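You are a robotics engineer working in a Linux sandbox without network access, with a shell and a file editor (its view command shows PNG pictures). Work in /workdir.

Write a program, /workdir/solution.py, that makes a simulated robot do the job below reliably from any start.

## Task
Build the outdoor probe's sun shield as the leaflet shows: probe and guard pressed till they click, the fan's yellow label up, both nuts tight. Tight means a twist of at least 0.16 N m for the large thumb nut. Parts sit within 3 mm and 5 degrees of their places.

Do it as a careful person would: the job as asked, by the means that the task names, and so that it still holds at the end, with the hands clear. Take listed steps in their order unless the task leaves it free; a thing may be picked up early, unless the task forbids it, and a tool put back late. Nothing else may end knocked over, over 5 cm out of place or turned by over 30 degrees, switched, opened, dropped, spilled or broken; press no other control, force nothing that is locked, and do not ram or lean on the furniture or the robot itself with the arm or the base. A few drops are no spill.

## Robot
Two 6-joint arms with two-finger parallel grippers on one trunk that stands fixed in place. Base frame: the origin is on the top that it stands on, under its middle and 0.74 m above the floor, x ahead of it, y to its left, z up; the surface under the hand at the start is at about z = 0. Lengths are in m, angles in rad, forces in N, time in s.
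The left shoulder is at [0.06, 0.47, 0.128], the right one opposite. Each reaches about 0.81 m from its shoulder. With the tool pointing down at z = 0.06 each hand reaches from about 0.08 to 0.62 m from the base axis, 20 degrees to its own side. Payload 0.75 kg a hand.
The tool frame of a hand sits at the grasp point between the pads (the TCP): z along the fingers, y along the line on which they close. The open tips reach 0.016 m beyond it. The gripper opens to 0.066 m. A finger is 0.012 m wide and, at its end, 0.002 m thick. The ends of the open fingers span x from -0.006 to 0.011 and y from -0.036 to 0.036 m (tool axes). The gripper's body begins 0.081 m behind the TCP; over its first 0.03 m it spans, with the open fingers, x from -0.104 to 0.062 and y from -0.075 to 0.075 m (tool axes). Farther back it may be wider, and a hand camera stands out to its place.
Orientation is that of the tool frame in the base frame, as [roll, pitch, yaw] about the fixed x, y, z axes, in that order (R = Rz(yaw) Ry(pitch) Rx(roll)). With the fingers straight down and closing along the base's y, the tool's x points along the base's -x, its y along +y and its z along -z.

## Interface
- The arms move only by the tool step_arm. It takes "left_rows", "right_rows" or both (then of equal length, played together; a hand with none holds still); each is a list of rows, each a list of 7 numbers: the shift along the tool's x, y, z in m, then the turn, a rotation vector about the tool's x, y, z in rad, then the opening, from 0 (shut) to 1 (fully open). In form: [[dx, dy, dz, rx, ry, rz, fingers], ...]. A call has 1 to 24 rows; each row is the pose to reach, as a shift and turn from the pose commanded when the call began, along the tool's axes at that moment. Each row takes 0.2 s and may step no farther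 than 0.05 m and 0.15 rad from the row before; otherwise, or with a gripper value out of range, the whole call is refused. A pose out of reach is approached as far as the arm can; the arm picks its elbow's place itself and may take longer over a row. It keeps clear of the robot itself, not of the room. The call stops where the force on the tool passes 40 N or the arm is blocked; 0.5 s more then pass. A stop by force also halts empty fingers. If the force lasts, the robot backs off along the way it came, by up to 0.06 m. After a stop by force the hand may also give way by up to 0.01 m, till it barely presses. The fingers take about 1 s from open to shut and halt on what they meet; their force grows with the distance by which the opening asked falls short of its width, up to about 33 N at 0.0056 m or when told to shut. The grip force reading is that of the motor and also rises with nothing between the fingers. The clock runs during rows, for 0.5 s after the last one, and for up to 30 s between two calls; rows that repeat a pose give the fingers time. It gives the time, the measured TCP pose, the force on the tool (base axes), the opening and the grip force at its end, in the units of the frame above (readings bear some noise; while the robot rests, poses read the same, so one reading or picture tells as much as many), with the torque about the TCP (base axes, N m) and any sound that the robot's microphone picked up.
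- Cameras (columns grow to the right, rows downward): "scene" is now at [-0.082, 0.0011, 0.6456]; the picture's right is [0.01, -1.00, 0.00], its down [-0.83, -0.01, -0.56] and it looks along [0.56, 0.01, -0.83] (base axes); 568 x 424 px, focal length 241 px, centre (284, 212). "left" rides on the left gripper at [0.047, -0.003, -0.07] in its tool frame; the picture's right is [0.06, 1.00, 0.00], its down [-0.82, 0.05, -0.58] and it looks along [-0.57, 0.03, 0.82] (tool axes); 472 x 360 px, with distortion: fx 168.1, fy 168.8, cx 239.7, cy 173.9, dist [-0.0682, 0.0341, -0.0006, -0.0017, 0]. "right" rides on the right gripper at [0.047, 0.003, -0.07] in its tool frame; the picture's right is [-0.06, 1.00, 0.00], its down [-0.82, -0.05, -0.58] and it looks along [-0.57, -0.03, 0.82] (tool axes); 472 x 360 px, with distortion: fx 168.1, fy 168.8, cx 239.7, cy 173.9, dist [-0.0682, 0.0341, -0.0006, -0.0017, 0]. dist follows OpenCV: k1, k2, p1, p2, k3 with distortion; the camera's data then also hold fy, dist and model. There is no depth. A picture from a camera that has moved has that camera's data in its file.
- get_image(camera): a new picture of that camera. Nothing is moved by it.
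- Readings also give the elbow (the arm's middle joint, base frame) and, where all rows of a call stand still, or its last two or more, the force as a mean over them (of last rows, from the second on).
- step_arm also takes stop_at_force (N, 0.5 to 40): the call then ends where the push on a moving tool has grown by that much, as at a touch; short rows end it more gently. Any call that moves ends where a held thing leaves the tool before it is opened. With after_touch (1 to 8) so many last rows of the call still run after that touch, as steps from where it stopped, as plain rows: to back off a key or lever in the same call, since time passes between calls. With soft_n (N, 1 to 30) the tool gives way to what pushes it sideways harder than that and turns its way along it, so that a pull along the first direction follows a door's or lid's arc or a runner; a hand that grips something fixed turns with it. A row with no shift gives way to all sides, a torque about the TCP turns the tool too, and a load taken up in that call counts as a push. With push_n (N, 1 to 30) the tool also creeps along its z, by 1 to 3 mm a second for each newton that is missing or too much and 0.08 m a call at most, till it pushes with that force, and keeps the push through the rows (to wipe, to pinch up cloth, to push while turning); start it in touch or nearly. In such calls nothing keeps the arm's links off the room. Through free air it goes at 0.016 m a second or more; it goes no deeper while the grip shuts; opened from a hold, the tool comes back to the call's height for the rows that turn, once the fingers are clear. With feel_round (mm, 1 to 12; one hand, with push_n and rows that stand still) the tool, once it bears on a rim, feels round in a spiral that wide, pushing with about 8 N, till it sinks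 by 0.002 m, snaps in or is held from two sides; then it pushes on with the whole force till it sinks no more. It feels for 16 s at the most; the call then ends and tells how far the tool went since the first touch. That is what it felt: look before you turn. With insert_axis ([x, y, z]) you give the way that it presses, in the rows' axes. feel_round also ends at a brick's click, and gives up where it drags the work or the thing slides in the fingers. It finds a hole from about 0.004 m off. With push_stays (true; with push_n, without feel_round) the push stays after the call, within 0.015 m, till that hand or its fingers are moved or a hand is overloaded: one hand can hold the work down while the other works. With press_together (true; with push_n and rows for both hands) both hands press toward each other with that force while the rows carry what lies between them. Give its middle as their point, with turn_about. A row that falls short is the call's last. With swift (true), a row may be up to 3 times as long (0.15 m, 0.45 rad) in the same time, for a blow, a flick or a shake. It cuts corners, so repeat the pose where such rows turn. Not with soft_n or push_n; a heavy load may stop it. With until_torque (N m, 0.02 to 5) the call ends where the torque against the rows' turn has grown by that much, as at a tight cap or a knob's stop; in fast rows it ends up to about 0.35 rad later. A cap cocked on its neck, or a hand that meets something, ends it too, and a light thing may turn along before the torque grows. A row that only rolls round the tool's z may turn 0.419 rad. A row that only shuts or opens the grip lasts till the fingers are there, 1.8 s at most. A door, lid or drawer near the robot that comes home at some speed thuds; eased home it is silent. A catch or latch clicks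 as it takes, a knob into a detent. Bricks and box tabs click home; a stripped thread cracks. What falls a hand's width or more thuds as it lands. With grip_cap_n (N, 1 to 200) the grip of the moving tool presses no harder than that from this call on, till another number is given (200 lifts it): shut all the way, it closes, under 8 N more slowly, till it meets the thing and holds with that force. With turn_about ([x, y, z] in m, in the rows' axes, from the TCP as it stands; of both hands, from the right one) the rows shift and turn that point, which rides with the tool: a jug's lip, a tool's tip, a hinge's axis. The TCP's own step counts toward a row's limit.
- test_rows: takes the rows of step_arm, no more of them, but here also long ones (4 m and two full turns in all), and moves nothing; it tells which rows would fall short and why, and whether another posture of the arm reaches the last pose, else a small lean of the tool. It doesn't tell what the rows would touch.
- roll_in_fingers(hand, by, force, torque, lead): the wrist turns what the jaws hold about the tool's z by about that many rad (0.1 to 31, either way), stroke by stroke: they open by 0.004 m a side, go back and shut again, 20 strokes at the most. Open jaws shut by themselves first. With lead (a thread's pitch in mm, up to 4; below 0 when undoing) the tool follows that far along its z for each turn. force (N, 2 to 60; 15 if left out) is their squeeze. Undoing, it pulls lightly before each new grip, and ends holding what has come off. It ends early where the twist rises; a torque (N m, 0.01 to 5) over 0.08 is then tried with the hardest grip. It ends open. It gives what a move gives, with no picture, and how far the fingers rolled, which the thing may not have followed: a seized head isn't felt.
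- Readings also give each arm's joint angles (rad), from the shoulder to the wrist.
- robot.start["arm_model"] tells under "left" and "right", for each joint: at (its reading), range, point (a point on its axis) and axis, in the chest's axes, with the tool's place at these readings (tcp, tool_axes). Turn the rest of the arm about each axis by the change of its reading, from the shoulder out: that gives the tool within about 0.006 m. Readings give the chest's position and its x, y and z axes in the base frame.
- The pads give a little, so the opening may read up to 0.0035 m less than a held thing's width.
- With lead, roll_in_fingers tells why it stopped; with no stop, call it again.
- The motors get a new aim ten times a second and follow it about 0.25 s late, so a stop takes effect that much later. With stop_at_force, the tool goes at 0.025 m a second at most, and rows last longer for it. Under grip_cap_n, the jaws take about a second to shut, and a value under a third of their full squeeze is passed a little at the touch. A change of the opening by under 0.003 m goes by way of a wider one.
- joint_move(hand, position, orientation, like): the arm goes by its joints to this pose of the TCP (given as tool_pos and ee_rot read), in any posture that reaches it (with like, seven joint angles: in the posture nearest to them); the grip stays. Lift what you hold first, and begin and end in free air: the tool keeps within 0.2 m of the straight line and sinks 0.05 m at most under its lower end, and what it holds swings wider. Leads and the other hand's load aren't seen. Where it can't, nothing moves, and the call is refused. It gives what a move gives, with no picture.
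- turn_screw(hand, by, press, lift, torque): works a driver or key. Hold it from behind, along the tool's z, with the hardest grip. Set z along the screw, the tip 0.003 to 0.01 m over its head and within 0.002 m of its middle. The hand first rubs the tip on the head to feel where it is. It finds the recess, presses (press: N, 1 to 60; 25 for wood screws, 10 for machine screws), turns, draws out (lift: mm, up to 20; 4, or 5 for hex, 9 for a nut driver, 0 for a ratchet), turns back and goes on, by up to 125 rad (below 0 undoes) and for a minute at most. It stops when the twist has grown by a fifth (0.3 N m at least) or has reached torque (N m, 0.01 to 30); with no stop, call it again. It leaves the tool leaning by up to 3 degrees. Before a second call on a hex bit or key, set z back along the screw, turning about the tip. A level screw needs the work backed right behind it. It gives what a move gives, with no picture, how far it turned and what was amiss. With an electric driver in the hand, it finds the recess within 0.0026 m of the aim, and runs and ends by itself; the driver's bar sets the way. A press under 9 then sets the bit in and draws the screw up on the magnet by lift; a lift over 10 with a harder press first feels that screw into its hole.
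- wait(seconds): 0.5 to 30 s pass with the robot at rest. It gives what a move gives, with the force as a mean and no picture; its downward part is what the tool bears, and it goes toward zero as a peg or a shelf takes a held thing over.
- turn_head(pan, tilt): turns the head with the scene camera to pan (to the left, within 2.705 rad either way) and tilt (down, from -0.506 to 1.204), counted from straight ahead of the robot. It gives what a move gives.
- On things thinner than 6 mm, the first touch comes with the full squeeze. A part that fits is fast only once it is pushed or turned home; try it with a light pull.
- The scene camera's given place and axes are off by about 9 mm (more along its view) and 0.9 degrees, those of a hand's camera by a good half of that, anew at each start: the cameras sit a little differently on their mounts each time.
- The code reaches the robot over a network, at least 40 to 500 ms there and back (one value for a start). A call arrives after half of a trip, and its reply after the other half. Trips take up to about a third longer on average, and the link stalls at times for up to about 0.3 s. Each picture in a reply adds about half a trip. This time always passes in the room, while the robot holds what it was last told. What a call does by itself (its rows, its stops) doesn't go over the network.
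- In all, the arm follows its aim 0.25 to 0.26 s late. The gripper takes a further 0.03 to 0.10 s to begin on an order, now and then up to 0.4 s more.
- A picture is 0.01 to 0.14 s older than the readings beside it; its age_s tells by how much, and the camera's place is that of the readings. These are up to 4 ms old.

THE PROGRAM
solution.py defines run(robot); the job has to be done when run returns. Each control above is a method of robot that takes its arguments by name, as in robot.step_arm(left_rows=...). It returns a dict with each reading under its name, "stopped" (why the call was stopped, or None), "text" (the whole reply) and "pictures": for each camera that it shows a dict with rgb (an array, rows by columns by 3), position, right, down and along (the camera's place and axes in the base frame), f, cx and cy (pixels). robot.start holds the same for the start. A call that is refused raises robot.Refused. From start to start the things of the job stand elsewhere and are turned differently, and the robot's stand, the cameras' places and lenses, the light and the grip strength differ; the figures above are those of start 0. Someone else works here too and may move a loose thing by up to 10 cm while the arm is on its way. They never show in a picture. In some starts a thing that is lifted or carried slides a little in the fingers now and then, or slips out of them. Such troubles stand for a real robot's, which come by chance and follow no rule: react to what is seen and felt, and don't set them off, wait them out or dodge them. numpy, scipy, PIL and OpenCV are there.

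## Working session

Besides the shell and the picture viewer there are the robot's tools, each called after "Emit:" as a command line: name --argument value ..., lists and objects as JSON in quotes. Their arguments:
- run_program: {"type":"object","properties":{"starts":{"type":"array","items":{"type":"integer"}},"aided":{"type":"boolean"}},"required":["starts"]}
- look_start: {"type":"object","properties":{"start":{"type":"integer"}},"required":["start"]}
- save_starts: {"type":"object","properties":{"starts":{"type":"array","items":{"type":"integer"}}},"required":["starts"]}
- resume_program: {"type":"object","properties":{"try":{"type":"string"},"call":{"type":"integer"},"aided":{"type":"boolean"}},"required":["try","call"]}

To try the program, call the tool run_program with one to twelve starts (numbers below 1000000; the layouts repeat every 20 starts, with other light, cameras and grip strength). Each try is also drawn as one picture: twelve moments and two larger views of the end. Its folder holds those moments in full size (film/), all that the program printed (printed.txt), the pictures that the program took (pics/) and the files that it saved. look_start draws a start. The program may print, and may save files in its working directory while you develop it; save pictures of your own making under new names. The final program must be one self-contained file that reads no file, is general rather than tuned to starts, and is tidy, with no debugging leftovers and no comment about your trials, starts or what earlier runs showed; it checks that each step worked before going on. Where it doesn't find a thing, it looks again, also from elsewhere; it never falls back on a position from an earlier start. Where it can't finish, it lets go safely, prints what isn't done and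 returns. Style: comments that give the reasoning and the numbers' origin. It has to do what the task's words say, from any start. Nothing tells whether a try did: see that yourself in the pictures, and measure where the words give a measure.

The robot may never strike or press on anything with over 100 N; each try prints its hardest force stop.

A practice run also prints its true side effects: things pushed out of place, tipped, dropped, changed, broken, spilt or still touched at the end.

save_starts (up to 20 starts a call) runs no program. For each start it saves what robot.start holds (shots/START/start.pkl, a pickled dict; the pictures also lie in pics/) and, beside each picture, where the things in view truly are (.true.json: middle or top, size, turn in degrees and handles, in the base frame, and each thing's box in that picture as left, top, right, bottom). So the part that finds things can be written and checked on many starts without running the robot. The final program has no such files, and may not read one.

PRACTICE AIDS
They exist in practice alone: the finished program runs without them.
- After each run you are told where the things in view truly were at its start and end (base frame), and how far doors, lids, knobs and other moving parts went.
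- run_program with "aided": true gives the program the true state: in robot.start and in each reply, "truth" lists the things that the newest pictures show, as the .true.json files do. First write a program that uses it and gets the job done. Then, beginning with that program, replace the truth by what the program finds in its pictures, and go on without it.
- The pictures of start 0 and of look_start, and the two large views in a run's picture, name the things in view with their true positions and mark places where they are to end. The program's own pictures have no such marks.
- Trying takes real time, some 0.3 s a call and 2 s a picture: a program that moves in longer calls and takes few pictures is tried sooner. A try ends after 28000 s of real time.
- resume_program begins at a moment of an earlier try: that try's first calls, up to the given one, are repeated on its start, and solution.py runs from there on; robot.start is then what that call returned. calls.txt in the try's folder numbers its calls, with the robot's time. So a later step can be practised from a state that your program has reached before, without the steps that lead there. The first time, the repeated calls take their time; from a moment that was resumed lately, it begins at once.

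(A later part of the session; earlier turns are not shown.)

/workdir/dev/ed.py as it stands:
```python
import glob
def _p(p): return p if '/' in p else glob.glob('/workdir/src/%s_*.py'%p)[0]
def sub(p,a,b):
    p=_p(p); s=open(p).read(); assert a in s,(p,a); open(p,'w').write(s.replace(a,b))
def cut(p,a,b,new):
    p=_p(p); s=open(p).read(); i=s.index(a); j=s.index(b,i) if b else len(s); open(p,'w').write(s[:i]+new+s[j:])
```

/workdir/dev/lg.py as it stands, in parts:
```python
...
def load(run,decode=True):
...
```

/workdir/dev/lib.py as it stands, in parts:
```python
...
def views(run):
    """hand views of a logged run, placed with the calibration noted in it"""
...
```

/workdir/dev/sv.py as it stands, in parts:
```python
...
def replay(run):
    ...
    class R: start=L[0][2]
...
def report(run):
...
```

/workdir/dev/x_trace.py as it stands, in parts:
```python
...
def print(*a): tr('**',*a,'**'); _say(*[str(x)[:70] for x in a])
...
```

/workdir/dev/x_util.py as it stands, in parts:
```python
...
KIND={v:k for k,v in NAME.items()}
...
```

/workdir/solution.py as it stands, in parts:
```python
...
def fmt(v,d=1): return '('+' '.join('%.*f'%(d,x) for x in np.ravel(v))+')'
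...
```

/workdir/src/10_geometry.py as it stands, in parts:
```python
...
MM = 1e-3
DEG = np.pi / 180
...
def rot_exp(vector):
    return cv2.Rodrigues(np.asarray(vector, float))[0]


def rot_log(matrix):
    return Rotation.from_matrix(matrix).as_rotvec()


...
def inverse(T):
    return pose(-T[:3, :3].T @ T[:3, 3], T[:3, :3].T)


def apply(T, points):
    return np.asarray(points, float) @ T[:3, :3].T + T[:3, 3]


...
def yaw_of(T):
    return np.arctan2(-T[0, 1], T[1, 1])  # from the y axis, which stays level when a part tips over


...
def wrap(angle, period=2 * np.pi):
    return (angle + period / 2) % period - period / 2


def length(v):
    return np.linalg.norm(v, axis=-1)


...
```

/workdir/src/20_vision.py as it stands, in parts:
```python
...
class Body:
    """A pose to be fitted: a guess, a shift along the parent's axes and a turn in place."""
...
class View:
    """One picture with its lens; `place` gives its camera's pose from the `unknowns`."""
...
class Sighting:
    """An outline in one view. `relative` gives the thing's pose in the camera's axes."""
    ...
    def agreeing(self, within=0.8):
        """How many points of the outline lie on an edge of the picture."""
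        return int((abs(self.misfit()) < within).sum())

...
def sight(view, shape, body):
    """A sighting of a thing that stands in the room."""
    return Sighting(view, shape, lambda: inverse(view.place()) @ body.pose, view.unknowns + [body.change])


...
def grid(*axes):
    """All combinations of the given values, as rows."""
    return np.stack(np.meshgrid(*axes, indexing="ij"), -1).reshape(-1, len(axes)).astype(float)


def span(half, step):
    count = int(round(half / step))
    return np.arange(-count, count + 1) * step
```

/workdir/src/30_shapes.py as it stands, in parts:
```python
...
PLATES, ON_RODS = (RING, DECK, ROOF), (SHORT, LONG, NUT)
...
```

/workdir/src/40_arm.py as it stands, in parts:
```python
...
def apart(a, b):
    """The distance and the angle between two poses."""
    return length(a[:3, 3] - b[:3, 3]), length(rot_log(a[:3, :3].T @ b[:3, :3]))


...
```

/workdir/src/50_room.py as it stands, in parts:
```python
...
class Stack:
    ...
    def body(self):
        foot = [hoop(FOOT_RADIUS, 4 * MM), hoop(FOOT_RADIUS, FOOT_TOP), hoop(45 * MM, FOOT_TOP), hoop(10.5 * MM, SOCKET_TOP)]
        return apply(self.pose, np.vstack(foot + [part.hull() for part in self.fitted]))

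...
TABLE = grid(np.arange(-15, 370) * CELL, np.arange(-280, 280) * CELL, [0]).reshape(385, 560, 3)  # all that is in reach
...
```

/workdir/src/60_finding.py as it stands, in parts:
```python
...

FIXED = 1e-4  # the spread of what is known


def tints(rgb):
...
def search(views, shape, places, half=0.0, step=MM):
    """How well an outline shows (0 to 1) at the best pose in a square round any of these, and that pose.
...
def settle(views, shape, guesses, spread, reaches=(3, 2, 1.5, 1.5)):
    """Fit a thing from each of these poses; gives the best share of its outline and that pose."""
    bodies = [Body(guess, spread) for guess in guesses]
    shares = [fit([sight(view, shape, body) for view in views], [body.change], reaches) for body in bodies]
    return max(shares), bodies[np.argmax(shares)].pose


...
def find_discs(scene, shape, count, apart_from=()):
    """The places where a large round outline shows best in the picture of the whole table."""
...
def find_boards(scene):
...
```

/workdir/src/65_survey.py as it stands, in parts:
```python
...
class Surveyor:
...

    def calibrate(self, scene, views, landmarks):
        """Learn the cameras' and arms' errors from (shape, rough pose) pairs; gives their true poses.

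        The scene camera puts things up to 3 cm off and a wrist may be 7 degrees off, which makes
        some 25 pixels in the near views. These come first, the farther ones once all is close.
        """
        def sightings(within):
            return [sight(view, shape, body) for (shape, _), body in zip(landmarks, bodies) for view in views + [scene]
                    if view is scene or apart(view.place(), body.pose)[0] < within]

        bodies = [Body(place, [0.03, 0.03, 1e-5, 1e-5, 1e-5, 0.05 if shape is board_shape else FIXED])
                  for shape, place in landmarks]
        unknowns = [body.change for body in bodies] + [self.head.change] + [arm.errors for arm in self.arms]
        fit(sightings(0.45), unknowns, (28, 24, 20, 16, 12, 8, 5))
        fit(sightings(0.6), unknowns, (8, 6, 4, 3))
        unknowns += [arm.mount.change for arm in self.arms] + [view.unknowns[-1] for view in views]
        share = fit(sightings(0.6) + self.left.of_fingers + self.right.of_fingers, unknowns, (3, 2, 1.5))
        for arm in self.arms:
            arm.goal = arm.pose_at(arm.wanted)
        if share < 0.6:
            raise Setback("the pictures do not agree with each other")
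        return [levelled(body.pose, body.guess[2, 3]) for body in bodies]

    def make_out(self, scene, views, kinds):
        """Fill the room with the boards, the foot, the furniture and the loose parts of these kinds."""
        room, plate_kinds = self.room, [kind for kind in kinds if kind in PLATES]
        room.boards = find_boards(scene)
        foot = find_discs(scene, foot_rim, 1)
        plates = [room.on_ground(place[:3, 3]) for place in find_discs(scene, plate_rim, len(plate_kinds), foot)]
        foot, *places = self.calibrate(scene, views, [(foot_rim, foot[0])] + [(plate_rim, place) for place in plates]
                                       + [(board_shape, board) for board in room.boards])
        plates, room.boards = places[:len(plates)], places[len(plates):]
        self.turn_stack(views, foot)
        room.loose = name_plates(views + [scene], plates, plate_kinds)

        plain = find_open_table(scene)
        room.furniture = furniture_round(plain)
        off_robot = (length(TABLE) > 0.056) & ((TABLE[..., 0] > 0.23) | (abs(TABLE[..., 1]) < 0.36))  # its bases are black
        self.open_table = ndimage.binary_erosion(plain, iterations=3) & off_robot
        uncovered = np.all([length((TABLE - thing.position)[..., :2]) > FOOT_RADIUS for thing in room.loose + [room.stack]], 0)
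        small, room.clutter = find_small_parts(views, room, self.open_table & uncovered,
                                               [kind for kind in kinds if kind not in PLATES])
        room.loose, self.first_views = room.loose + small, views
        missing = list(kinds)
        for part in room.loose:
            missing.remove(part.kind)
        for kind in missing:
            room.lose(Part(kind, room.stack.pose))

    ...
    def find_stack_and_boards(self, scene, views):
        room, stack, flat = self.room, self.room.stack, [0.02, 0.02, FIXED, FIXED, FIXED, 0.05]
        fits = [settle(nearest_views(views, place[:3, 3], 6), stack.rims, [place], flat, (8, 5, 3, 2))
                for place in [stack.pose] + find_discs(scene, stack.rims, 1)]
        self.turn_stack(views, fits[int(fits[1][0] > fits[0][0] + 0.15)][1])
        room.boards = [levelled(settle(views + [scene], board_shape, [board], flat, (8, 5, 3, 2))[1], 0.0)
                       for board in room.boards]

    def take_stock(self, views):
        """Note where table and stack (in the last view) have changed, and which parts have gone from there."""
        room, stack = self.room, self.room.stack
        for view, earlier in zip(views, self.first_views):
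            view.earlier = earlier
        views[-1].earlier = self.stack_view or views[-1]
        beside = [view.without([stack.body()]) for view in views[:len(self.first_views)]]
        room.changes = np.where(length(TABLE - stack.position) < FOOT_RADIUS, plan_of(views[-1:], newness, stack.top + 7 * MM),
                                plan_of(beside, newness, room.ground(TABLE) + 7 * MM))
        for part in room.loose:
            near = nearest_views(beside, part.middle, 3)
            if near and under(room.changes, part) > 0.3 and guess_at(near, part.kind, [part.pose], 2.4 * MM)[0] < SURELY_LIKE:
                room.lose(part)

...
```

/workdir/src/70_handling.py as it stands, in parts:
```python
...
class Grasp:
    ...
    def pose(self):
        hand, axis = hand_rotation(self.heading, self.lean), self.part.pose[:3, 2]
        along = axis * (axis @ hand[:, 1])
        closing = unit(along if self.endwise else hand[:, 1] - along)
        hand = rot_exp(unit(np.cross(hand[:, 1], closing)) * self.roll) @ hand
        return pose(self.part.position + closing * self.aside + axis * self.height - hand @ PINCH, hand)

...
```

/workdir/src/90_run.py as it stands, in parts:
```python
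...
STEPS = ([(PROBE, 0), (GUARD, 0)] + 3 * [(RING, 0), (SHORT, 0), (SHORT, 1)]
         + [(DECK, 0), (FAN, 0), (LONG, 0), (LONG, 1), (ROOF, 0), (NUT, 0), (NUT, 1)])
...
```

View /workdir/v/a.png

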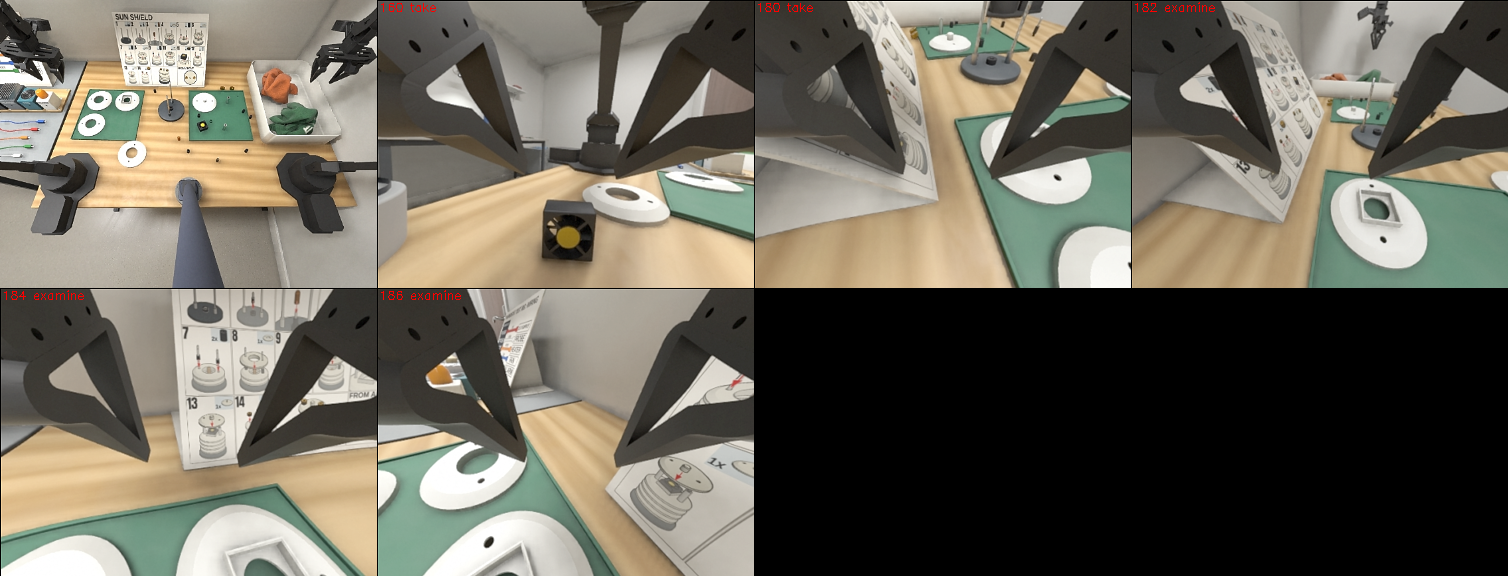

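```bash
cd /workdir; cat dev/lg.py; cat dev/sv.py; du -sh runs; df -h /workdir | tail -1; cat > dev/scenes.py <<'E'
exec(open('/workdir/dev/lib.py').read())
out={}
for r in sorted(glob.glob('/workdir/runs/0[23]*')):
    if not os.path.exists(r+'/log.pkl'): continue
    f=open(r+'/log.pkl','rb'); truth=None
    try:
        for i in range(30):
            n,k,o=pickle.load(f)
            if n=='start' and o['time_s']>0: break
            if n=='get_image' and k['camera']=='scene':
                if o.get('truth'): out[os.path.basename(r)]=(o['pictures']['scene'],o['truth'])
                break
    except EOFError: pass
pickle.dump(out,open('/tmp/scenes.pkl','wb')); print(len(out))
E
python dev/scenes.py; cat > /tmp/a.py <<'E'
exec(open('/workdir/dev/lib.py').read())
S=pickle.load(open('/tmp/scenes.pkl','rb'))
for r,(p,T) in S.items():
    p=dict(p,rgb=cv2.imdecode(p['rgb'],1)); H=pose(p['position'],rot_exp(rot_log(np.c_[p['right'],p['down'],p['along']])))
    scene=View(p,lambda:H,[])
    found = [search([scene], plate_rim, [pose(middle)], 0.04, 2.5 * MM) for middle in TABLE[35::40, 20::40].reshape(-1, 3)]
    places=find_discs(scene,foot_rim,1); sc=[]
    for s,place in sorted(found,key=lambda o:-o[0]):
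        if all(apart(place,o)[0]>.09 for o in places): places.append(place); sc.append(s)
    tp=np.array([t['centre'][:2] for t in T if KIND.get(t['name']) in PLATES])
    print(r[:3],r[9:],' '.join('%.2f%s'%(s,'' if length(tp-pl[:2,3]).min()<.04 else 'x') for s,pl in list(zip(sc,places[1:]))[:6]),end=' | ')
E
OMP_NUM_THREADS=1 python /tmp/a.py
```

```text
import pickle,cv2,glob
def load(run,decode=True):
    if not run.startswith(('/','.')): run=glob.glob('/workdir/runs/'+run)[0]
    f=open(run+'/log.pkl','rb'); out=[]
    while True:
        try: n,kw,o=pickle.load(f)
        except Exception: break
        if decode:
            for p in o.get('pictures',{}).values(): p['rgb']=cv2.imdecode(p['rgb'],1)
        out.append((n,kw,o))
    return out
# replays the survey of a logged run offline: b,scene,views,truth = replay(run)
exec(open('/workdir/dev/lib.py').read())
def replay(run):
    L=lg.load(run)
    class R: start=L[0][2]
    b=Builder(R); A={a.side:a for a in b.arms}; V=[]; T=[]
    for name,kw,o in L:
        for t in o.get('truth') or []:
            if t['name'] in KIND and not any(u['name']==t['name'] and length(np.subtract(u['centre'],t['centre']))<.006 for u in T): T.append(t)
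        if 'left_tool_pos' in o:
            for a in b.arms: a.note(o)
        if name=='get_image':
            c=kw['camera']; p=o['pictures'][c]
            if c=='scene': sp=p
            elif A[c].opening<.03: A[c].measure_mount([V[-1],A[c].view_of(p)])
            else: V.append(A[c].view_of(p)); V[-1].arm=A[c]
            if len(V)==16: break
    for v in V: v.arm.hide_fingers(v)
    b.head=Body(pose(sp['position'],rot_exp(rot_log(np.c_[sp['right'],sp['down'],sp['along']]))),[.012]*3+[.9*DEG]*3)
    return b,View(sp,lambda:b.head.pose,[b.head.change]),V,T
def true_parts(b,T):
    P=[p for p in b.room.loose if p.kind in PLATES]
    big=np.array([t['centre'][:2] for t in T if KIND[t['name']] in PLATES]); got=np.array([min(P,key=lambda p:length(p.position[:2]-x)).position[:2] for x in big])
    zb,zg=big@(1,1j),got@(1,1j); k=((zg-zg.mean())*np.conj(zb-zb.mean())).sum(); k/=abs(k); out=[]
    for t in T: z=(np.dot(t['centre'][:2],(1,1j))-zb.mean())*k+zg.mean(); out.append(Part(KIND[t['name']],upright(z.real,z.imag,t['foot_top_z'][0],t['yaw']*DEG+np.angle(k)))); out[-1].tilt=t['tilt']
    return out
G=[]
_g=guess_at
def guess_at(v,k,p,h): r=_g(v,k,p,h); G.append((*r,k)); return r
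def report(run):
    G.clear()
    b,scene,V,T=replay(run); t=time.process_time(); b.make_out(scene,V,[k for k,_ in STEPS]); P=true_parts(b,T); bad=[]; E=[]; Y=[]
    for p in P:
        c=[q for q in b.room.loose if q.kind is p.kind]
        q=min(c,key=lambda q:length(q.position-p.position)) if c else None
        if q is None or length(q.position-p.position)>.005: bad.append(p.kind.name+fmt(p.position*1e3,0)+(fmt((q.position-p.position)*1e3,0) if q else ''))
        else:
            E.append(length(q.position-p.position)*1e3)
            if p.kind.period: Y.append((abs(wrap(yaw_of(q.pose)-yaw_of(p.pose),p.kind.period))/DEG,p.kind.name))
    for q in b.room.loose: q.score=([g[0] for g in G if g[1] is q.pose]+[1])[0]
    low=min((q for q in b.room.loose if q.kind not in PLATES),key=lambda q:q.score)
    f=max((g for g in G if all(q.gap_to(g[1][:3,3])>g[2].radius/2 for q in b.room.loose)),key=lambda g:g[0])
    print(run[9:],'%.0fs'%(time.process_time()-t),len(P),len(b.room.loose)+1,len(b.room.boards),'err %.1f yaw %.0f %s'%(max(E),*max(Y)),'low',low.kind.name,'%.2f'%low.score,'false',f[2].name,'%.2f'%f[0],fmt(f[1][:2,3]*1e3,0),bad,[(p.kind.name,p.tilt) for p in P if p.tilt>2],flush=True)
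    return b,scene,V,T
if __name__=='__main__' and sys.argv[0].endswith('sv.py'):
    import resource
    for r in sys.argv[1:]:
        b=report(os.path.basename(r))[0]; b.robot=None
        for a in b.arms: a.robot=None; a.of_fingers=[]; a.reply=None
        _P(open('/workdir/runs/%s/room.pkl'%os.path.basename(r),'wb')).dump((b,0))
    print('rss',resource.getrusage(0).ru_maxrss//1024)
def cached(run):
    b,scene,V,T=replay(run); c=load_ck(run+'/room.pkl')
    for a,x in zip(b.arms,c.arms): a.errors.value=x.errors.value; a.mount.change.value=x.mount.change.value
    b.head.change.value=c.head.change.value; b.room=c.room; b.open_table=c.open_table
    return b,scene,V,true_parts(b,T)
3.8G	runs
/dev/vda        252G  5.5G   76G   7% /
52
024 100 0.84 0.82 0.82 0.82 0.79 0.46x | 024 101 0.84 0.83 0.83 0.83 0.36x 0.35x | 024 102 0.85 0.83 0.83 0.82 0.82 0.35x | 024 103 0.83 0.82 0.82 0.81 0.66 0.41x | 024 104 0.82 0.82 0.82 0.82 0.81 0.51x | 024 105 0.82 0.82 0.80 0.80 0.80 0.34x | 024 106 0.85 0.85 0.84 0.84 0.84 0.38x | 024 107 0.84 0.84 0.83 0.83 0.83 0.44x | 024 108 0.85 0.84 0.84 0.84 0.80 0.36x | 024 109 0.86 0.84 0.84 0.83 0.83 0.40x | 025 101 0.84 0.84 0.84 0.84 0.83 0.31x | 025 102 0.83 0.82 0.82 0.82 0.81 0.32x | 025 103 0.82 0.82 0.81 0.81 0.80 0.31x | 025 112 0.83 0.83 0.83 0.83 0.82 0.33x | 025 117 0.82 0.81 0.80 0.80 0.77 0.32x | 026 101 0.84 0.84 0.84 0.84 0.83 0.31x | 026 102 0.83 0.82 0.82 0.82 0.81 0.32x | 026 103 0.82 0.82 0.81 0.81 0.80 0.31x | 026 112 0.83 0.82 0.82 0.82 0.81 0.32x | 026 113 0.83 0.82 0.82 0.82 0.82 0.35x | 026 117 0.82 0.81 0.80 0.80 0.77 0.32x | 028 120 0.82 0.82 0.81 0.81 0.76 0.32x | 028 123 0.83 0.83 0.82 0.82 0.80 0.32x | 028 124 0.83 0.83 0.82 0.82 0.81 0.30x | 028 125 0.85 0.85 0.84 0.83 0.81 0.40x | 028 126 0.84 0.83 0.83 0.83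 0.82 0.31x | 028 127 0.82 0.80 0.80 0.80 0.80 0.33x | 028 128 0.82 0.81 0.81 0.80 0.79 0.33x | 028 135 0.85 0.84 0.83 0.83 0.83 0.32x | 029 140 0.85 0.84 0.83 0.83 0.78 0.33x | 029 141 0.83 0.81 0.81 0.81 0.81 0.33x | 029 142 0.84 0.83 0.83 0.82 0.82 0.34x | 029 144 0.84 0.84 0.84 0.84 0.83 0.30x | 029 145 0.84 0.84 0.82 0.82 0.80 0.32x | 029 146 0.84 0.83 0.82 0.81 0.79 0.38x | 030 149 0.82 0.82 0.82 0.81 0.81 0.31x | 030 150 0.80 0.80 0.80 0.80 0.80 0.31x | 030 151 0.81 0.80 0.80 0.79 0.78 0.33x | 030 152 0.83 0.83 0.83 0.82 0.82 0.31x | 030 153 0.85 0.85 0.85 0.85 0.84 0.35x | 030 154 0.82 0.81 0.81 0.81 0.80 0.31x | 030 156 0.83 0.82 0.82 0.81 0.81 0.31x | 030 158 0.82 0.81 0.81 0.81 0.80 0.31x | 030 161 0.84 0.84 0.84 0.83 0.82 0.34x | 030 162 0.83 0.82 0.81 0.81 0.80 0.32x | 031 157 0.84 0.84 0.84 0.84 0.79 0.41x | 031 159 0.83 0.81 0.81 0.80 0.77 0.32x | 031 160 0.77 0.77 0.77 0.77 0.70 0.32x | 031 163 0.82 0.82 0.81 0.81 0.81 0.30x | 031 164 0.82 0.82 0.82 0.81 0.81 0.31x | 031 165 0.83 0.82 0.81 0.81 0.80 0.32x | 031 166 0.85 0.84 0.84 0.84 0.84 0.33x | 
```

```bash
cd /workdir; sed -i "s/if len(V)==16: break/if len(V)==(20 if run>='031' else 16): break/" dev/sv.py; cat > /tmp/a.py <<'E'
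exec(open('/workdir/dev/sv.py').read())
b,scene,V,T=report('031_start157')
for p in b.room.loose:
    if p.kind in PLATES: print(p.kind.name,fmt(p.position*1e3,0))
for f in sorted(glob.glob('runs/031_start157/ck*')): print(f)
L=lg.load('031_start157',False); n=0
for name,kw,o in L[1:]:
    if name=='note': continue
    n+=1
    if 170<n<182 and 'left_tool_pos' in o: print(n,name,o['left_tool_pos'],o['left_ee_rot'])
E
OMP_NUM_THREADS=1 python /tmp/a.py; grep -n "def run" -A8 solution.py | tail -30
```

```text
2199-    print("Not done: " + ", ".join(job.left_to_do()) if job.left_to_do() else "The sun shield is built.")
2200-
2201-import pickle,glob,os,re,sys
--
2318:def run(robot):
2319-    global JOB,Job
2320-    JOB,_=restore(robot)
2321-    if JOB is None: JOB=Job(robot)
2322-    def Job(robot):
2323-        global Job
2324-        Job=_Job; return JOB
2325-    _run0(robot); print('sim %.0f s, %d calls'%(JOB.left.reply['time_s'],robot.n))
2326-
--
2346:def run(robot):
2347-    global JOB
2348-    b=JOB=Job(robot); rnd=inject(robot); b.next_step(); b.stack_view=b.look_at_stack(); room=b.room
2349-    def state(kind,p): b.look_from_head(); tr('NOW'+rel(near(robot,NAME[kind],p),p))
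2350-    for kind in rnd.sample([PROBE,GUARD,SHORT,LONG,NUT,FAN],3)+[RING]:
2351-        tr(kind.name,'#%d'%robot.n,nl=True); S={}
2352-        def lay():
2353-            if room.disturbed: b.look_again()
2354-            if kind is RING: DROP['row']=rnd.randint(5,14); S['p']=1; b.fetch(RING,0); S['p']=b.left.load; b.put_on(RING,0)
--
2386:def run(robot):
2387-    global REC
2388-    REC = _Rec(robot); t = _tm.time()
2389-    try: _run(REC)
2390-    except Exception as e: print('CRASH', repr(e), [(f.name, f.lineno) for f in _tb.extract_tb(e.__traceback__)[1:]])
2391-    finally: print('real %.0f s cpu %.0f s' % (_tm.time() - t, _tm.process_time()))Traceback (most recent call last):
  File "/tmp/a.py", line 2, in <module>
    b,scene,V,T=report('031_start157')
                ~~~~~~^^^^^^^^^^^^^^^^
  File "<string>", line 43, in report
ValueError: max() iterable argument is empty
```

```bash
cd /workdir; cat > /tmp/a.py <<'E'
exec(open('/workdir/dev/sv.py').read())
b,scene,V,T=replay('031_start157')
of=fit
def fit(s,u,*a):
    r=of(s,u,*a)
    if len(u)>5: print('%.2f'%r,[fmt(x.value[:2]*1e3,0) for x in u[:8]],fmt(b.left.errors.value*1e3,0))
    return r
oc=b.calibrate
def cal(s,v,l): print([fmt(p[:2,3]*1e3,0) for _,p in l]); return oc(s,v,l)
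b.calibrate=cal
b.make_out(scene,V,[k for k,_ in STEPS])
for p in b.room.loose:
    if p.kind in PLATES: print(p.kind.name,fmt(p.position*1e3,0))
print([fmt(x[:2,3]*1e3,0) for x in b.room.boards])
E
OMP_NUM_THREADS=1 python /tmp/a.py
```

```text
['(415 88)', '(332 462)', '(468 -80)', '(475 318)', '(478 460)', '(188 245)', '(402 387)', '(401 -150)']
0.58 ['(-24 3)', '(35 36)', '(-27 6)', '(30 32)', '(34 44)', '(-9 35)', '(-34 -3)', '(-24 9)'] (-16 -13 4 123 3 20 -1 -5 1 13 8 -3)
0.62 ['(-23 4)', '(38 40)', '(-26 6)', '(33 34)', '(37 44)', '(-10 29)', '(-32 -2)', '(-23 9)'] (-17 -10 4 122 2 20 0 -4 1 12 7 -3)
0.67 ['(-22 4)', '(39 42)', '(-26 7)', '(34 35)', '(38 44)', '(-10 28)', '(-32 -1)', '(-23 9)'] (-17 -4 6 123 -5 20 -0 -2 3 8 6 -3)
louvre ring (509 352 5)
louvre ring (442 -73 5)
louvre ring (372 505 5)
fan deck (515 504 5)
roof (178 273 0)
['(370 387)', '(378 -141)']
```

```bash
cd /workdir; cat > /tmp/e.py <<'E'
exec(open('dev/ed.py').read())
cut('65','''        The scene camera puts things up to 3 cm off''','''        fit(sightings(0.6), unknowns, (8, 6, 4, 3))''','''        The scene camera puts things up to 3 cm off and a wrist may be 7 degrees off, which makes
        some 25 pixels in the near views. These come first, with the things tied to the scene
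        camera's rays lest one slip onto its neighbour's edges; the rest once all is close.
        """
        def on_ray(place):
            eye, ray = self.head.pose[:3, 3], self.head.pose[:3, :3] @ apply(inverse(head), place[:3, 3])
            return pose(eye + ray * (place[2, 3] - eye[2]) / ray[2], place[:3, :3])

        def tied(view, shape, place):
            return Sighting(view, shape, lambda: inverse(view.place()) @ on_ray(place), view.unknowns + [self.head.change])

        head, unknowns = self.head.pose, [self.head.change] + [arm.errors for arm in self.arms]
        fit([tied(view, shape, place) for shape, place in landmarks for view in views if apart(view.place(), place)[0] < 0.45],
            unknowns, (28, 28, 24, 20, 16, 12, 8, 5))
        bodies = [Body(on_ray(place), [0.01, 0.01, 1e-5, 1e-5, 1e-5, 0.05 if shape is board_shape else FIXED])
                  for shape, place in landmarks]
        sightings = [sight(view, shape, body) for (shape, _), body in zip(landmarks, bodies) for view in views + [scene]
                     if view is scene or apart(view.place(), body.pose)[0] < 0.6]
        unknowns += [body.change for body in bodies]
''')
sub('65','fit(sightings(0.6), unknowns, (8, 6, 4, 3))','fit(sightings, unknowns, (8, 6, 4, 3))')
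sub('65','fit(sightings(0.6) + self','fit(sightings + self')
E
python /tmp/e.py; cat > dev/cal6.py <<'E'
exec(open('/workdir/dev/sv.py').read())
of=fit; R=[]
def fit(s,u,*a): R.append(of(s,u,*a)); return R[-1]
class Done(Exception): pass
rng=np.random.default_rng(int(sys.argv[1]))
for r in sys.argv[2:]:
    r=os.path.basename(r); b,scene,V,T=replay(r); oc=b.calibrate; out=[]
    def cal(s,v,l):
        try: b.P=np.array([p[:2,3] for p in oc(s,v,l)])
        except Setback: b.P=np.zeros((len(l),2))
        raise Done
    b.calibrate=cal; m=[a.mount.change.value.copy() for a in b.arms]
    for k in range(2):
        b.head.change.value[:]=0
        for a,x in zip(b.arms,m):
            a.mount.change.value=x.copy()
            if k: a.errors.mean=a.errors.value+rng.normal(size=12)*a.errors.spread*1.3
            a.errors.value=a.errors.mean.copy()
        for v in V: v.unknowns[-1].value[:]=0
        try: b.make_out(scene,V,[k for k,_ in STEPS])
        except Done: pass
        if not k: P0=b.P
        out.append('%.0f'%(100*R[-1])+('!' if abs(b.P-P0).max()>.02 else ''))
    print(r[9:],*out,end=' | ',flush=True)
E
export OMP_NUM_THREADS=1; (python dev/cal6.py 1 runs/031* runs/030* > /tmp/o1 2>&1 &  python dev/cal6.py 2 runs/029* runs/028* runs/026* > /tmp/o2 2>&1; wait); cat /tmp/o1 /tmp/o2
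```

```text
Still running in the background as job /tmp/bash_jobs.1000/6e765c526ecb (pid 9669).
```

```bash
cd /workdir; cat /tmp/o1; echo; cat /tmp/o2; echo; for s in 159 160; do sed -E 's/find_stack_and_boards[0-9]*(\([^)]*\))? //g; s/Setback: //g' runs/031_start$s/trace.txt | grep -A1 -E "^(fan|louvre)" | cut -c1-700; done
```

```text
157 90 46! | 159 98 97 | 160 98 98 | 163 97 97 | 164 96 96 | 165 98 98 | 166 98 98 | 149 98 74! | 150 97 97 | 151 98 98 | 152 98 59! | 153 96 96 | 154 98 98 | 156 98 98 | 158 98 98 | 161 97 97 | 162 96 96 | 
140 98 58! | 141 98 98 | 142 97 54! | 144 96 96 | 145 97 70! | 146 98 80! | 120 98 98 | 123 98 98 | 124 98 98 | 125 98 38! | 126 98 98 | 127 97 70! | 128 97 97 | 135 98 98 | 101 98 98 | 102 97 97 | 103 97 97 | 112 97 97 | 113 99 56! | 117 98 79! | 
louvre ring #180 [L0#180 loc100 loc100 v o32.4] <#189 DROP 11> ** the louvre ring has slipped out of the fingers **
    AGAIN#191 anc0 stk81 stk75 stk84 SEEK louvr 1.17 (393 432 27)t15 true(0.1 3.6 -3.2)T11 [L20#243 loc43(-0 1 -1)t15 loc57t15 v o33.1] down hold97(1 -1 1)t4 BLOCK F8(-0.0 0.3 0.4) @(620 470 7) NOW(-1.0 2.7 -0.0)T0 ** real 988 s cpu 198 s **
fan #157 [L-30#157 loc0 EXAM#159 SEEK fan 0.98 (483 169 10)t0 true(4.1 -1.7 0.0)T0 ** the fan is not as it was ** [L-30#165 loc67 v o38.7] down hold49/61(0 -1 2)t5 v @(129 -130 20)t90
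    ** no hand can take the fan ** AGAIN#182 stk87 stk78 stk85 SEEK fan 0.98 (131 -130 20)t90 true(4.5 0.7 0.0)T90 [R50#234 loc68(-1 -1 0)t90 v o38.7] down hold98t3 v @(110 200 10) NOW(5.8 0.1 0.0)T180
louvre ring #253 [L0#253 loc99 loc99 v o32.6] <#262 DROP 12> ** the louvre ring has slipped out of the fingers **
    AGAIN#264 anc1 stk87 stk78 stk85 SEEK louvr 1.40 (301 340 12)t0 true(5.6 -0.9 0.1)T0 ** real 1082 s cpu 225 s **
```

```bash
cd /workdir; cat > /tmp/e.py <<'E'
exec(open('dev/ed.py').read())
cut('65','''    def calibrate(''','''        sightings = [sight(view''','''    def on_ray(self, place):
        """Where a thing is that the scene camera, in its given pose, seems to show at this place."""
        eye, ray = self.head.pose[:3, 3], self.head.pose[:3, :3] @ apply(inverse(self.head.guess), place[:3, 3])
        return pose(eye + ray * (place[2, 3] - eye[2]) / ray[2], place[:3, :3])

    def align(self, arm, views, landmarks):
        """Make one arm's near views agree roughly with the scene camera.

        That puts things up to 3 cm off and a wrist may be 7 degrees off, which makes 25 pixels and
        more. An outline may then settle on its neighbour's edges, so several beginnings are tried.
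        """
        def tied(view, shape, place):
            return Sighting(view, shape, lambda: inverse(view.place()) @ self.on_ray(place), [arm.errors, head])

        head, begun, fits = self.head.change, self.head.change.value, []
        sightings = [tied(view, shape, place) for shape, place in landmarks for view in views
                     if arm.errors in view.unknowns and apart(view.place(), place)[0] < 0.45]
        for wrist in sorted(grid(*3 * [span(1.5, 1.5)]), key=length):
            head.value, arm.errors.value = begun.copy(), np.r_[0, 0, 0, wrist, np.zeros(6)] * arm.errors.spread
            fits.append((fit(sightings, [arm.errors, head], (28, 24, 20, 16, 12, 8, 5, 3)), head.value, arm.errors.value))
            if fits[-1][0] > 0.75:
                break
        _, head.value, arm.errors.value = max(fits, key=lambda result: result[0])

    def calibrate(self, scene, views, landmarks):
        """Learn the cameras' and arms' errors from (shape, rough pose) pairs; gives their true poses."""
        for arm in self.arms:
            self.align(arm, views, landmarks)
        bodies = [Body(self.on_ray(place), [0.01, 0.01, 1e-5, 1e-5, 1e-5, 0.05 if shape is board_shape else FIXED])
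                  for shape, place in landmarks]
''')
sub('65','''        unknowns += [body.change for body in bodies]
''','''        unknowns = [body.change for body in bodies] + [self.head.change] + [arm.errors for arm in self.arms]
''')
sub('65','''        room.boards = find_boards(scene)
''','''        self.head.change.value = np.zeros(6)
        room.boards = find_boards(scene)
''')
s=open('dev/cal6.py').read().replace("out.append('%.0f'%(100*R[-1])","out.append(','.join('%.0f'%(100*x) for x in R[:-2])+'>%.0f'%(100*R[-1])").replace("        try: b.make_out","        R.clear()\n        try: b.make_out"); open('dev/cal6.py','w').write(s)
E
python /tmp/e.py; export OMP_NUM_THREADS=1; (python dev/cal6.py 1 runs/031* runs/030* > /tmp/o1 2>&1 &  python dev/cal6.py 2 runs/029* runs/028* runs/026* > /tmp/o2 2>&1 &) ; sleep 420; cat /tmp/o1; echo; cat /tmp/o2
```

```text
157 13,7,20,12,10,10,71,7,6,8,7,14,31,11,9,71,71,71,21,7,9,9,9,71,71,14,17,94>97 13,7,20,11,10,9,71,7,7,8,7,14,31,10,9,71,71,71,19,7,10,9,9,71,71,15,17,94>91! | 159 63,63,63,63,63,63,63,63,63,63,35,63,63,63,63,63,63,63,63,63,63,20,63,63,63,63,63,94>98 63,63,63,63,63,63,63,63,63,63,36,63,63,63,63,63,63,63,63,63,63,23,63,63,63,63,63,94>97 | 
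140 75,83>98 75,75,75,75,75,75,75,75,75,75,75,75,75,75,75,75,75,75,75,75,75,75,75,75,75,75,75,84>98 | 141 54,54,54,54,54,54,54,54,54,54,22,54,54,54,54,54,54,54,13,54,54,15,54,54,54,17,13,98>98 54,54,54,54,54,54,54,54,54,54,21,54,54,54,54,54,54,54,12,54,54,16,54,54,54,17,14,97>98 | 142 71,12,71,71,71,54,72,23,9,13,6,72,71,15,71,72,71,72,71,19,17,8,9,71,71,72,71,97>97 72,13,72,72,72,55,72,24,9,13,6,72,72,13,71,72,72,72,72,19,18,7,8,72,72,72,72,98>60! | 
```

```bash
cd /workdir; pkill -f cal6.py; cat > /tmp/e.py <<'E'
exec(open('dev/ed.py').read())
cut('65','''    def align(''','''        bodies = [Body(self.on_ray''','''    def align(self, views, landmarks):
        """Make the hands' near views agree roughly with the scene camera.

        That puts things up to 3 cm off and a wrist may be 7 degrees off, which makes 25 pixels and
        more. Outlines may then settle on their neighbours' edges, so other beginnings are tried.
        """
        def tied(view, shape, place):
            return Sighting(view, shape, lambda: inverse(view.place()) @ self.on_ray(place), view.unknowns + [head])

        head, reaches = self.head.change, (28, 24, 20, 16, 12, 8, 5, 3)
        sightings = [tied(view, shape, place) for shape, place in landmarks for view in views
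                     if apart(view.place(), place)[0] < 0.45]
        for errors in (arm.errors for arm in self.arms):
            own, fits = [sighting for sighting in sightings if errors in sighting.unknowns], []
            for wrist in sorted(grid(*3 * [span(1.5, 1.5)]), key=length):
                head.value, errors.value = np.zeros(6), errors.mean + np.pad(wrist, (3, 6)) * errors.spread
                fits.append((fit(own, [errors, head], reaches), errors.value))
                if fits[-1][0] > 0.5:  # on the wrong edges the share stays near a third or below
                    break
            errors.value = max(fits, key=lambda result: result[0])[1]
        fit(sightings, [head] + [arm.errors for arm in self.arms], reaches[3:])

    def calibrate(self, scene, views, landmarks):
        """Learn the cameras' and arms' errors from (shape, rough pose) pairs; gives their true poses."""
        self.align(views, landmarks)
''')
s=open('dev/cal6.py').read().replace("R[:-2]","R[:-3]"); open('dev/cal6.py','w').write(s)
E
python /tmp/e.py; export OMP_NUM_THREADS=1; (python dev/cal6.py 1 runs/031* runs/030* > /tmp/o1 2>&1 &  python dev/cal6.py 2 runs/029* runs/028* runs/026* > /tmp/o2 2>&1 &) ; sleep 300; cat /tmp/o1; echo; cat /tmp/o2
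```

```text
157 13,7,20,12,10,10,71,16,94>97 12,7,10,9,10,9,17,7,7,9,9,17,8,10,8,71,94>97 | 159 63,94>98 63,94>97 | 160 69,83>98 69,22,14,24,23,14,15,83>98 | 163 59,80>97 59,79>97 | 164 63,92>78 63,92>96 | 
140 75,83>98 8,9,8,8,10,9,8,8,8,7,10,8,10,10,10,75,84>98 | 141 54,98>98 54,98>98 | 142 71,97>97 10,8,12,8,10,11,71,96>97 | 144 67,99>96 66,99>96 | 145 66,98>97 35,12,12,31,35,66,99>97 | 146 69,99>98 69,15,11,25,13,19,27,11,27,12,14,20,8,16,17,10,36,43,12,13,14,7,14,13,4,3,10,10>43! | 
```

```bash
cd /workdir; cat /tmp/o1; echo; cat /tmp/o2; echo; pkill -f cal6.py; cat > /tmp/a.py <<'E'
exec(open('/workdir/dev/sv.py').read())
of=fit
def fit(s,u,*a):
    r=of(s,u,*a)
    if len(s)>5:
        d={}
        for x in s:
            k=(getattr(x.shape,'__name__','')[:5],getattr(getattr(x.view,'arm',None),'side','s')[0]); d[k]=d.get(k,0)+np.array([x.agreeing(),x.expected])
        print('%.2f'%r,{''.join(k):'%d/%d'%tuple(v) for k,v in d.items()},fmt(b.head.change.value*1e3,0))
    return r
class Done(Exception): pass
for r in ('031_start164','029_start141'):
    b,scene,V,T=replay(r); oc=b.calibrate
    def cal(s,v,l): P=oc(s,v,l); print([fmt((p-b.on_ray(q))[:2,3]*1e3,0)+'%.1f'%(wrap(yaw_of(p)-yaw_of(q))/DEG) for p,(_,q) in zip(P,l)]); raise Done
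    b.calibrate=cal
    try: b.make_out(scene,V,[k for k,_ in STEPS])
    except Done: pass
    print(fmt(b.left.errors.value*1e3,0),fmt(b.left.mount.change.value*1e3,0))
E
OMP_NUM_THREADS=1 python /tmp/a.py
```

```text
157 13,7,20,12,10,10,71,16,94>97 12,7,10,9,10,9,17,7,7,9,9,17,8,10,8,71,94>97 | 159 63,94>98 63,94>97 | 160 69,83>98 69,22,14,24,23,14,15,83>98 | 163 59,80>97 59,79>97 | 164 63,92>78 63,92>96 | 165 66,95>98 66,95>98 | 166 70,96>98 70,96>98 | 149 58,98>98 59,22,13,10,8,12,52>50! | 150 57,96>97 56,31,96>97 | 151 59,99>98 59,99>98 | 152 74,98>98 7,9,11,11,8,7,73,98>98 | 153 62,96>96 62,96>95 | 154 68,98>98 68,98>98 | 156 41,41,41,41,41,41,41,41,42,40,35,41,41,41,41,41,41,42,41,41,41,42,15,41,41,41,41,98>98 41,14,41,41,41,41,41,14,16,11,13,41,41,41,41,41,41,41,40,22,9,17,13,41,41,41,41,99>98 | 158 68,97>98 68,13,10,6,18,6,19,97>98 | 
140 75,83>98 8,9,8,8,10,9,8,8,8,7,10,8,10,10,10,75,84>98 | 141 54,98>98 54,98>98 | 142 71,97>97 10,8,12,8,10,11,71,96>97 | 144 67,99>96 66,99>96 | 145 66,98>97 35,12,12,31,35,66,99>97 | 146 69,99>98 69,15,11,25,13,19,27,11,27,12,14,20,8,16,17,10,36,43,12,13,14,7,14,13,4,3,10,10>43! | 120 67,82>98 68,83>98 | 123 69,92>98 69,93>98 | 124 70,96>98 71,96>98 | 125 68,97>98 15,11,11,13,13,17,12,13,12,11,18,11,12,20,19,15,11,11,12,10,13,12,13,12,14,13,13,11,10,21,12,6,12,9,13,17,9,12,21,13,9,10,9,13,12,13,16,24,10,7,7,10,13,11>36! | 126 70,98>98 70,5,6,33,2,6,19,7,0,0,6,15,20,10,22,8,98>98 | 127 54,94>97 20,11,11,20,18,54,95>79! | 128 67,98>97 66,21,22,98>97 | 135 63,97>98 63,98>98 | 101 67,96>98 67,96>98 | 102 58,97>97 58,97>97 | 103 76,97>97 76,97>97 | 112 56,99>97 56,99>97 | 
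0.63 {'foot_l': '82/275', 'platel': '841/1085', 'boardl': '173/393'} (5 -20 -7 37 13 23)
0.92 {'foot_r': '237/248', 'plater': '208/213', 'boardr': '198/240'} (37 -58 29 96 70 58)
0.52 {'foot_r': '230/248', 'foot_l': '182/282', 'plater': '199/213', 'platel': '229/1009', 'boardr': '187/241', 'boardl': '212/390'} (16 -110 -0 144 25 96)
0.75 {'foot_r': '351/363', 'foot_l': '269/279', 'foot_s': '75/82', 'plater': '251/289', 'platel': '584/1100', 'plates': '170/297', 'boardr': '214/240', 'boardl': '433/474', 'boards': '83/128'} (-7 -7 10 37 2 32)
0.78 {'foot_r': '350/362', 'foot_l': '268/279', 'foot_s': '77/81', 'plater': '258/288', 'platel': '585/1111', 'plates': '196/300', 'boardr': '219/241', 'boardl': '442/473', 'boards': '92/128', '<lambl': '104/106', '<lambs': '191/212', '<lambr': '99/106'} (-5 2 11 27 5 28)
['(0 -1)-0.0', '(-6 4)0.0', '(-5 2)-0.0', '(-3 -9)0.0', '(-2 3)-0.0', '(-4 -0)-0.0', '(-2 1)0.5', '(-0 -8)0.6']
(19 -6 3 -41 15 0 -3 18 -0 5 -3 3) (-5 1 -2 -2 8 -3)
0.54 {'foot_l': '40/221', 'platel': '491/638', 'boardl': '98/303'} (-10 -4 -7 12 -9 -4)
0.98 {'foot_r': '216/222', 'plater': '179/179', 'boardr': '169/176'} (-31 -22 -14 42 -36 16)
0.67 {'foot_r': '215/222', 'foot_l': '40/222', 'platel': '476/638', 'plater': '180/180', 'boardr': '140/176', 'boardl': '111/303'} (-19 5 -7 6 -16 -9)
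0.98 {'foot_r': '246/254', 'foot_l': '214/224', 'foot_s': '79/81', 'platel': '664/672', 'plates': '300/300', 'plater': '273/276', 'boardr': '173/185', 'boardl': '325/342', 'boards': '128/128'} (-13 0 5 8 -6 -4)
0.98 {'foot_r': '251/255', 'foot_l': '221/224', 'foot_s': '79/81', 'platel': '669/672', 'plates': '300/300', 'plater': '268/276', 'boardr': '182/185', 'boardl': '329/341', 'boards': '128/128', '<lambl': '103/106', '<lambs': '203/212', '<lambr': '98/106'} (-11 1 7 7 -4 -3)
['(1 0)-0.0', '(-5 -6)-0.0', '(-7 -3)-0.0', '(-5 -5)0.0', '(-5 -5)0.0', '(-2 2)0.0', '(-4 2)-0.6', '(0 -1)-0.4']
(-5 -2 -5 -12 -29 9 -2 -1 -0 2 3 -1) (-4 3 4 2 -7 4)
```

```bash
cd /workdir; cat > /tmp/e.py <<'E'
exec(open('dev/ed.py').read())
sub('65','for errors in (arm.errors for arm in self.arms):','for errors in (self.right.errors, self.left.errors):')
sub('65','''        self.align(views, landmarks)
        bodies = [Body(self.on_ray(place), [0.01, 0.01, 1e-5, 1e-5, 1e-5, 0.05 if shape is board_shape else FIXED])
                  for shape, place in landmarks]
''','''        landmarks = [(shape, settle([scene], shape, [place], ON_THE_FLAT, (4, 3, 2))[1]) for shape, place in landmarks]
        self.align(views, landmarks)
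        bodies = [Body(self.on_ray(place), ON_THE_FLAT) for _, place in landmarks]
''')
sub('65','''        room, stack, flat = self.room, self.room.stack, [0.02, 0.02, FIXED, FIXED, FIXED, 0.05]''','''        room, stack = self.room, self.room.stack''')
sub('65','[place], flat,','[place], ON_THE_FLAT,'); sub('65','[board], flat,','[board], ON_THE_FLAT,')
sub('60','''FIXED = 1e-4  # the spread of what is known
''','''FIXED = 1e-4  # the spread of what is known
ON_THE_FLAT = [0.02, 0.02, 1e-5, 1e-5, 1e-5, 0.05]  # and of a thing that can only slide and turn
''')
sub('65','if fits[-1][0] > 0.5:  # on the wrong edges the share stays near a third or below','if fits[-1][0] > 0.7:  # on the wrong edges the share stays near a half or below')
sub('65','for arm in self.arms], reaches[3:])','for arm in self.arms], reaches[2:])')
E
python /tmp/e.py; export OMP_NUM_THREADS=1; (python dev/cal6.py 1 runs/031* runs/030* > /tmp/o1 2>&1 &  python dev/cal6.py 2 runs/029* runs/028* runs/026* > /tmp/o2 2>&1 &) ; sleep 330; cat /tmp/o1; echo; cat /tmp/o2
```

```text
157 98,80,100,83,64,98,72,97,95,11,7,15,15,9,9,92>97 98,80,100,83,64,98,72,97,95,12,8,8,9,10,9,17,7,7,8,8,19,16,7,10,92>97 | 159 99,100,100,100,100,100,100,100,94,95>98 99,100,100,100,100,100,100,100,94,95>97 | 
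140 68,100,100,100,100,95,50,50,90,66,66,66,66,66,66,66,66,66,66,66,66,66,66,66,66,66,66,66,66,66,66,66,66,66,66,66>98 68,100,100,100,100,95,50,50,90,7,7,10,8,10,8,15,7,8,8,10,9,9,7,10,68,14,13,9,7,7,9,9,68,68,9,7>36! | 141 99,100,100,100,100,100,75,27,97,80>98 99,100,100,100,100,100,75,27,97,80>98 | 142 96,100,97,98,100,95,84,100,98,95>97 96,100,97,98,100,95,84,100,98,9,6,18,8,16,11,95>97 | 144 98,100,100,100,100,100,100,64,99,82>96 98,100,100,100,100,100,100,64,99,82>97 | 145 99,100,95,97,100,88,100,91,99,93>97 99,100,95,97,100,88,100,91,99,36,13,11,42,36,93>97 | 
```

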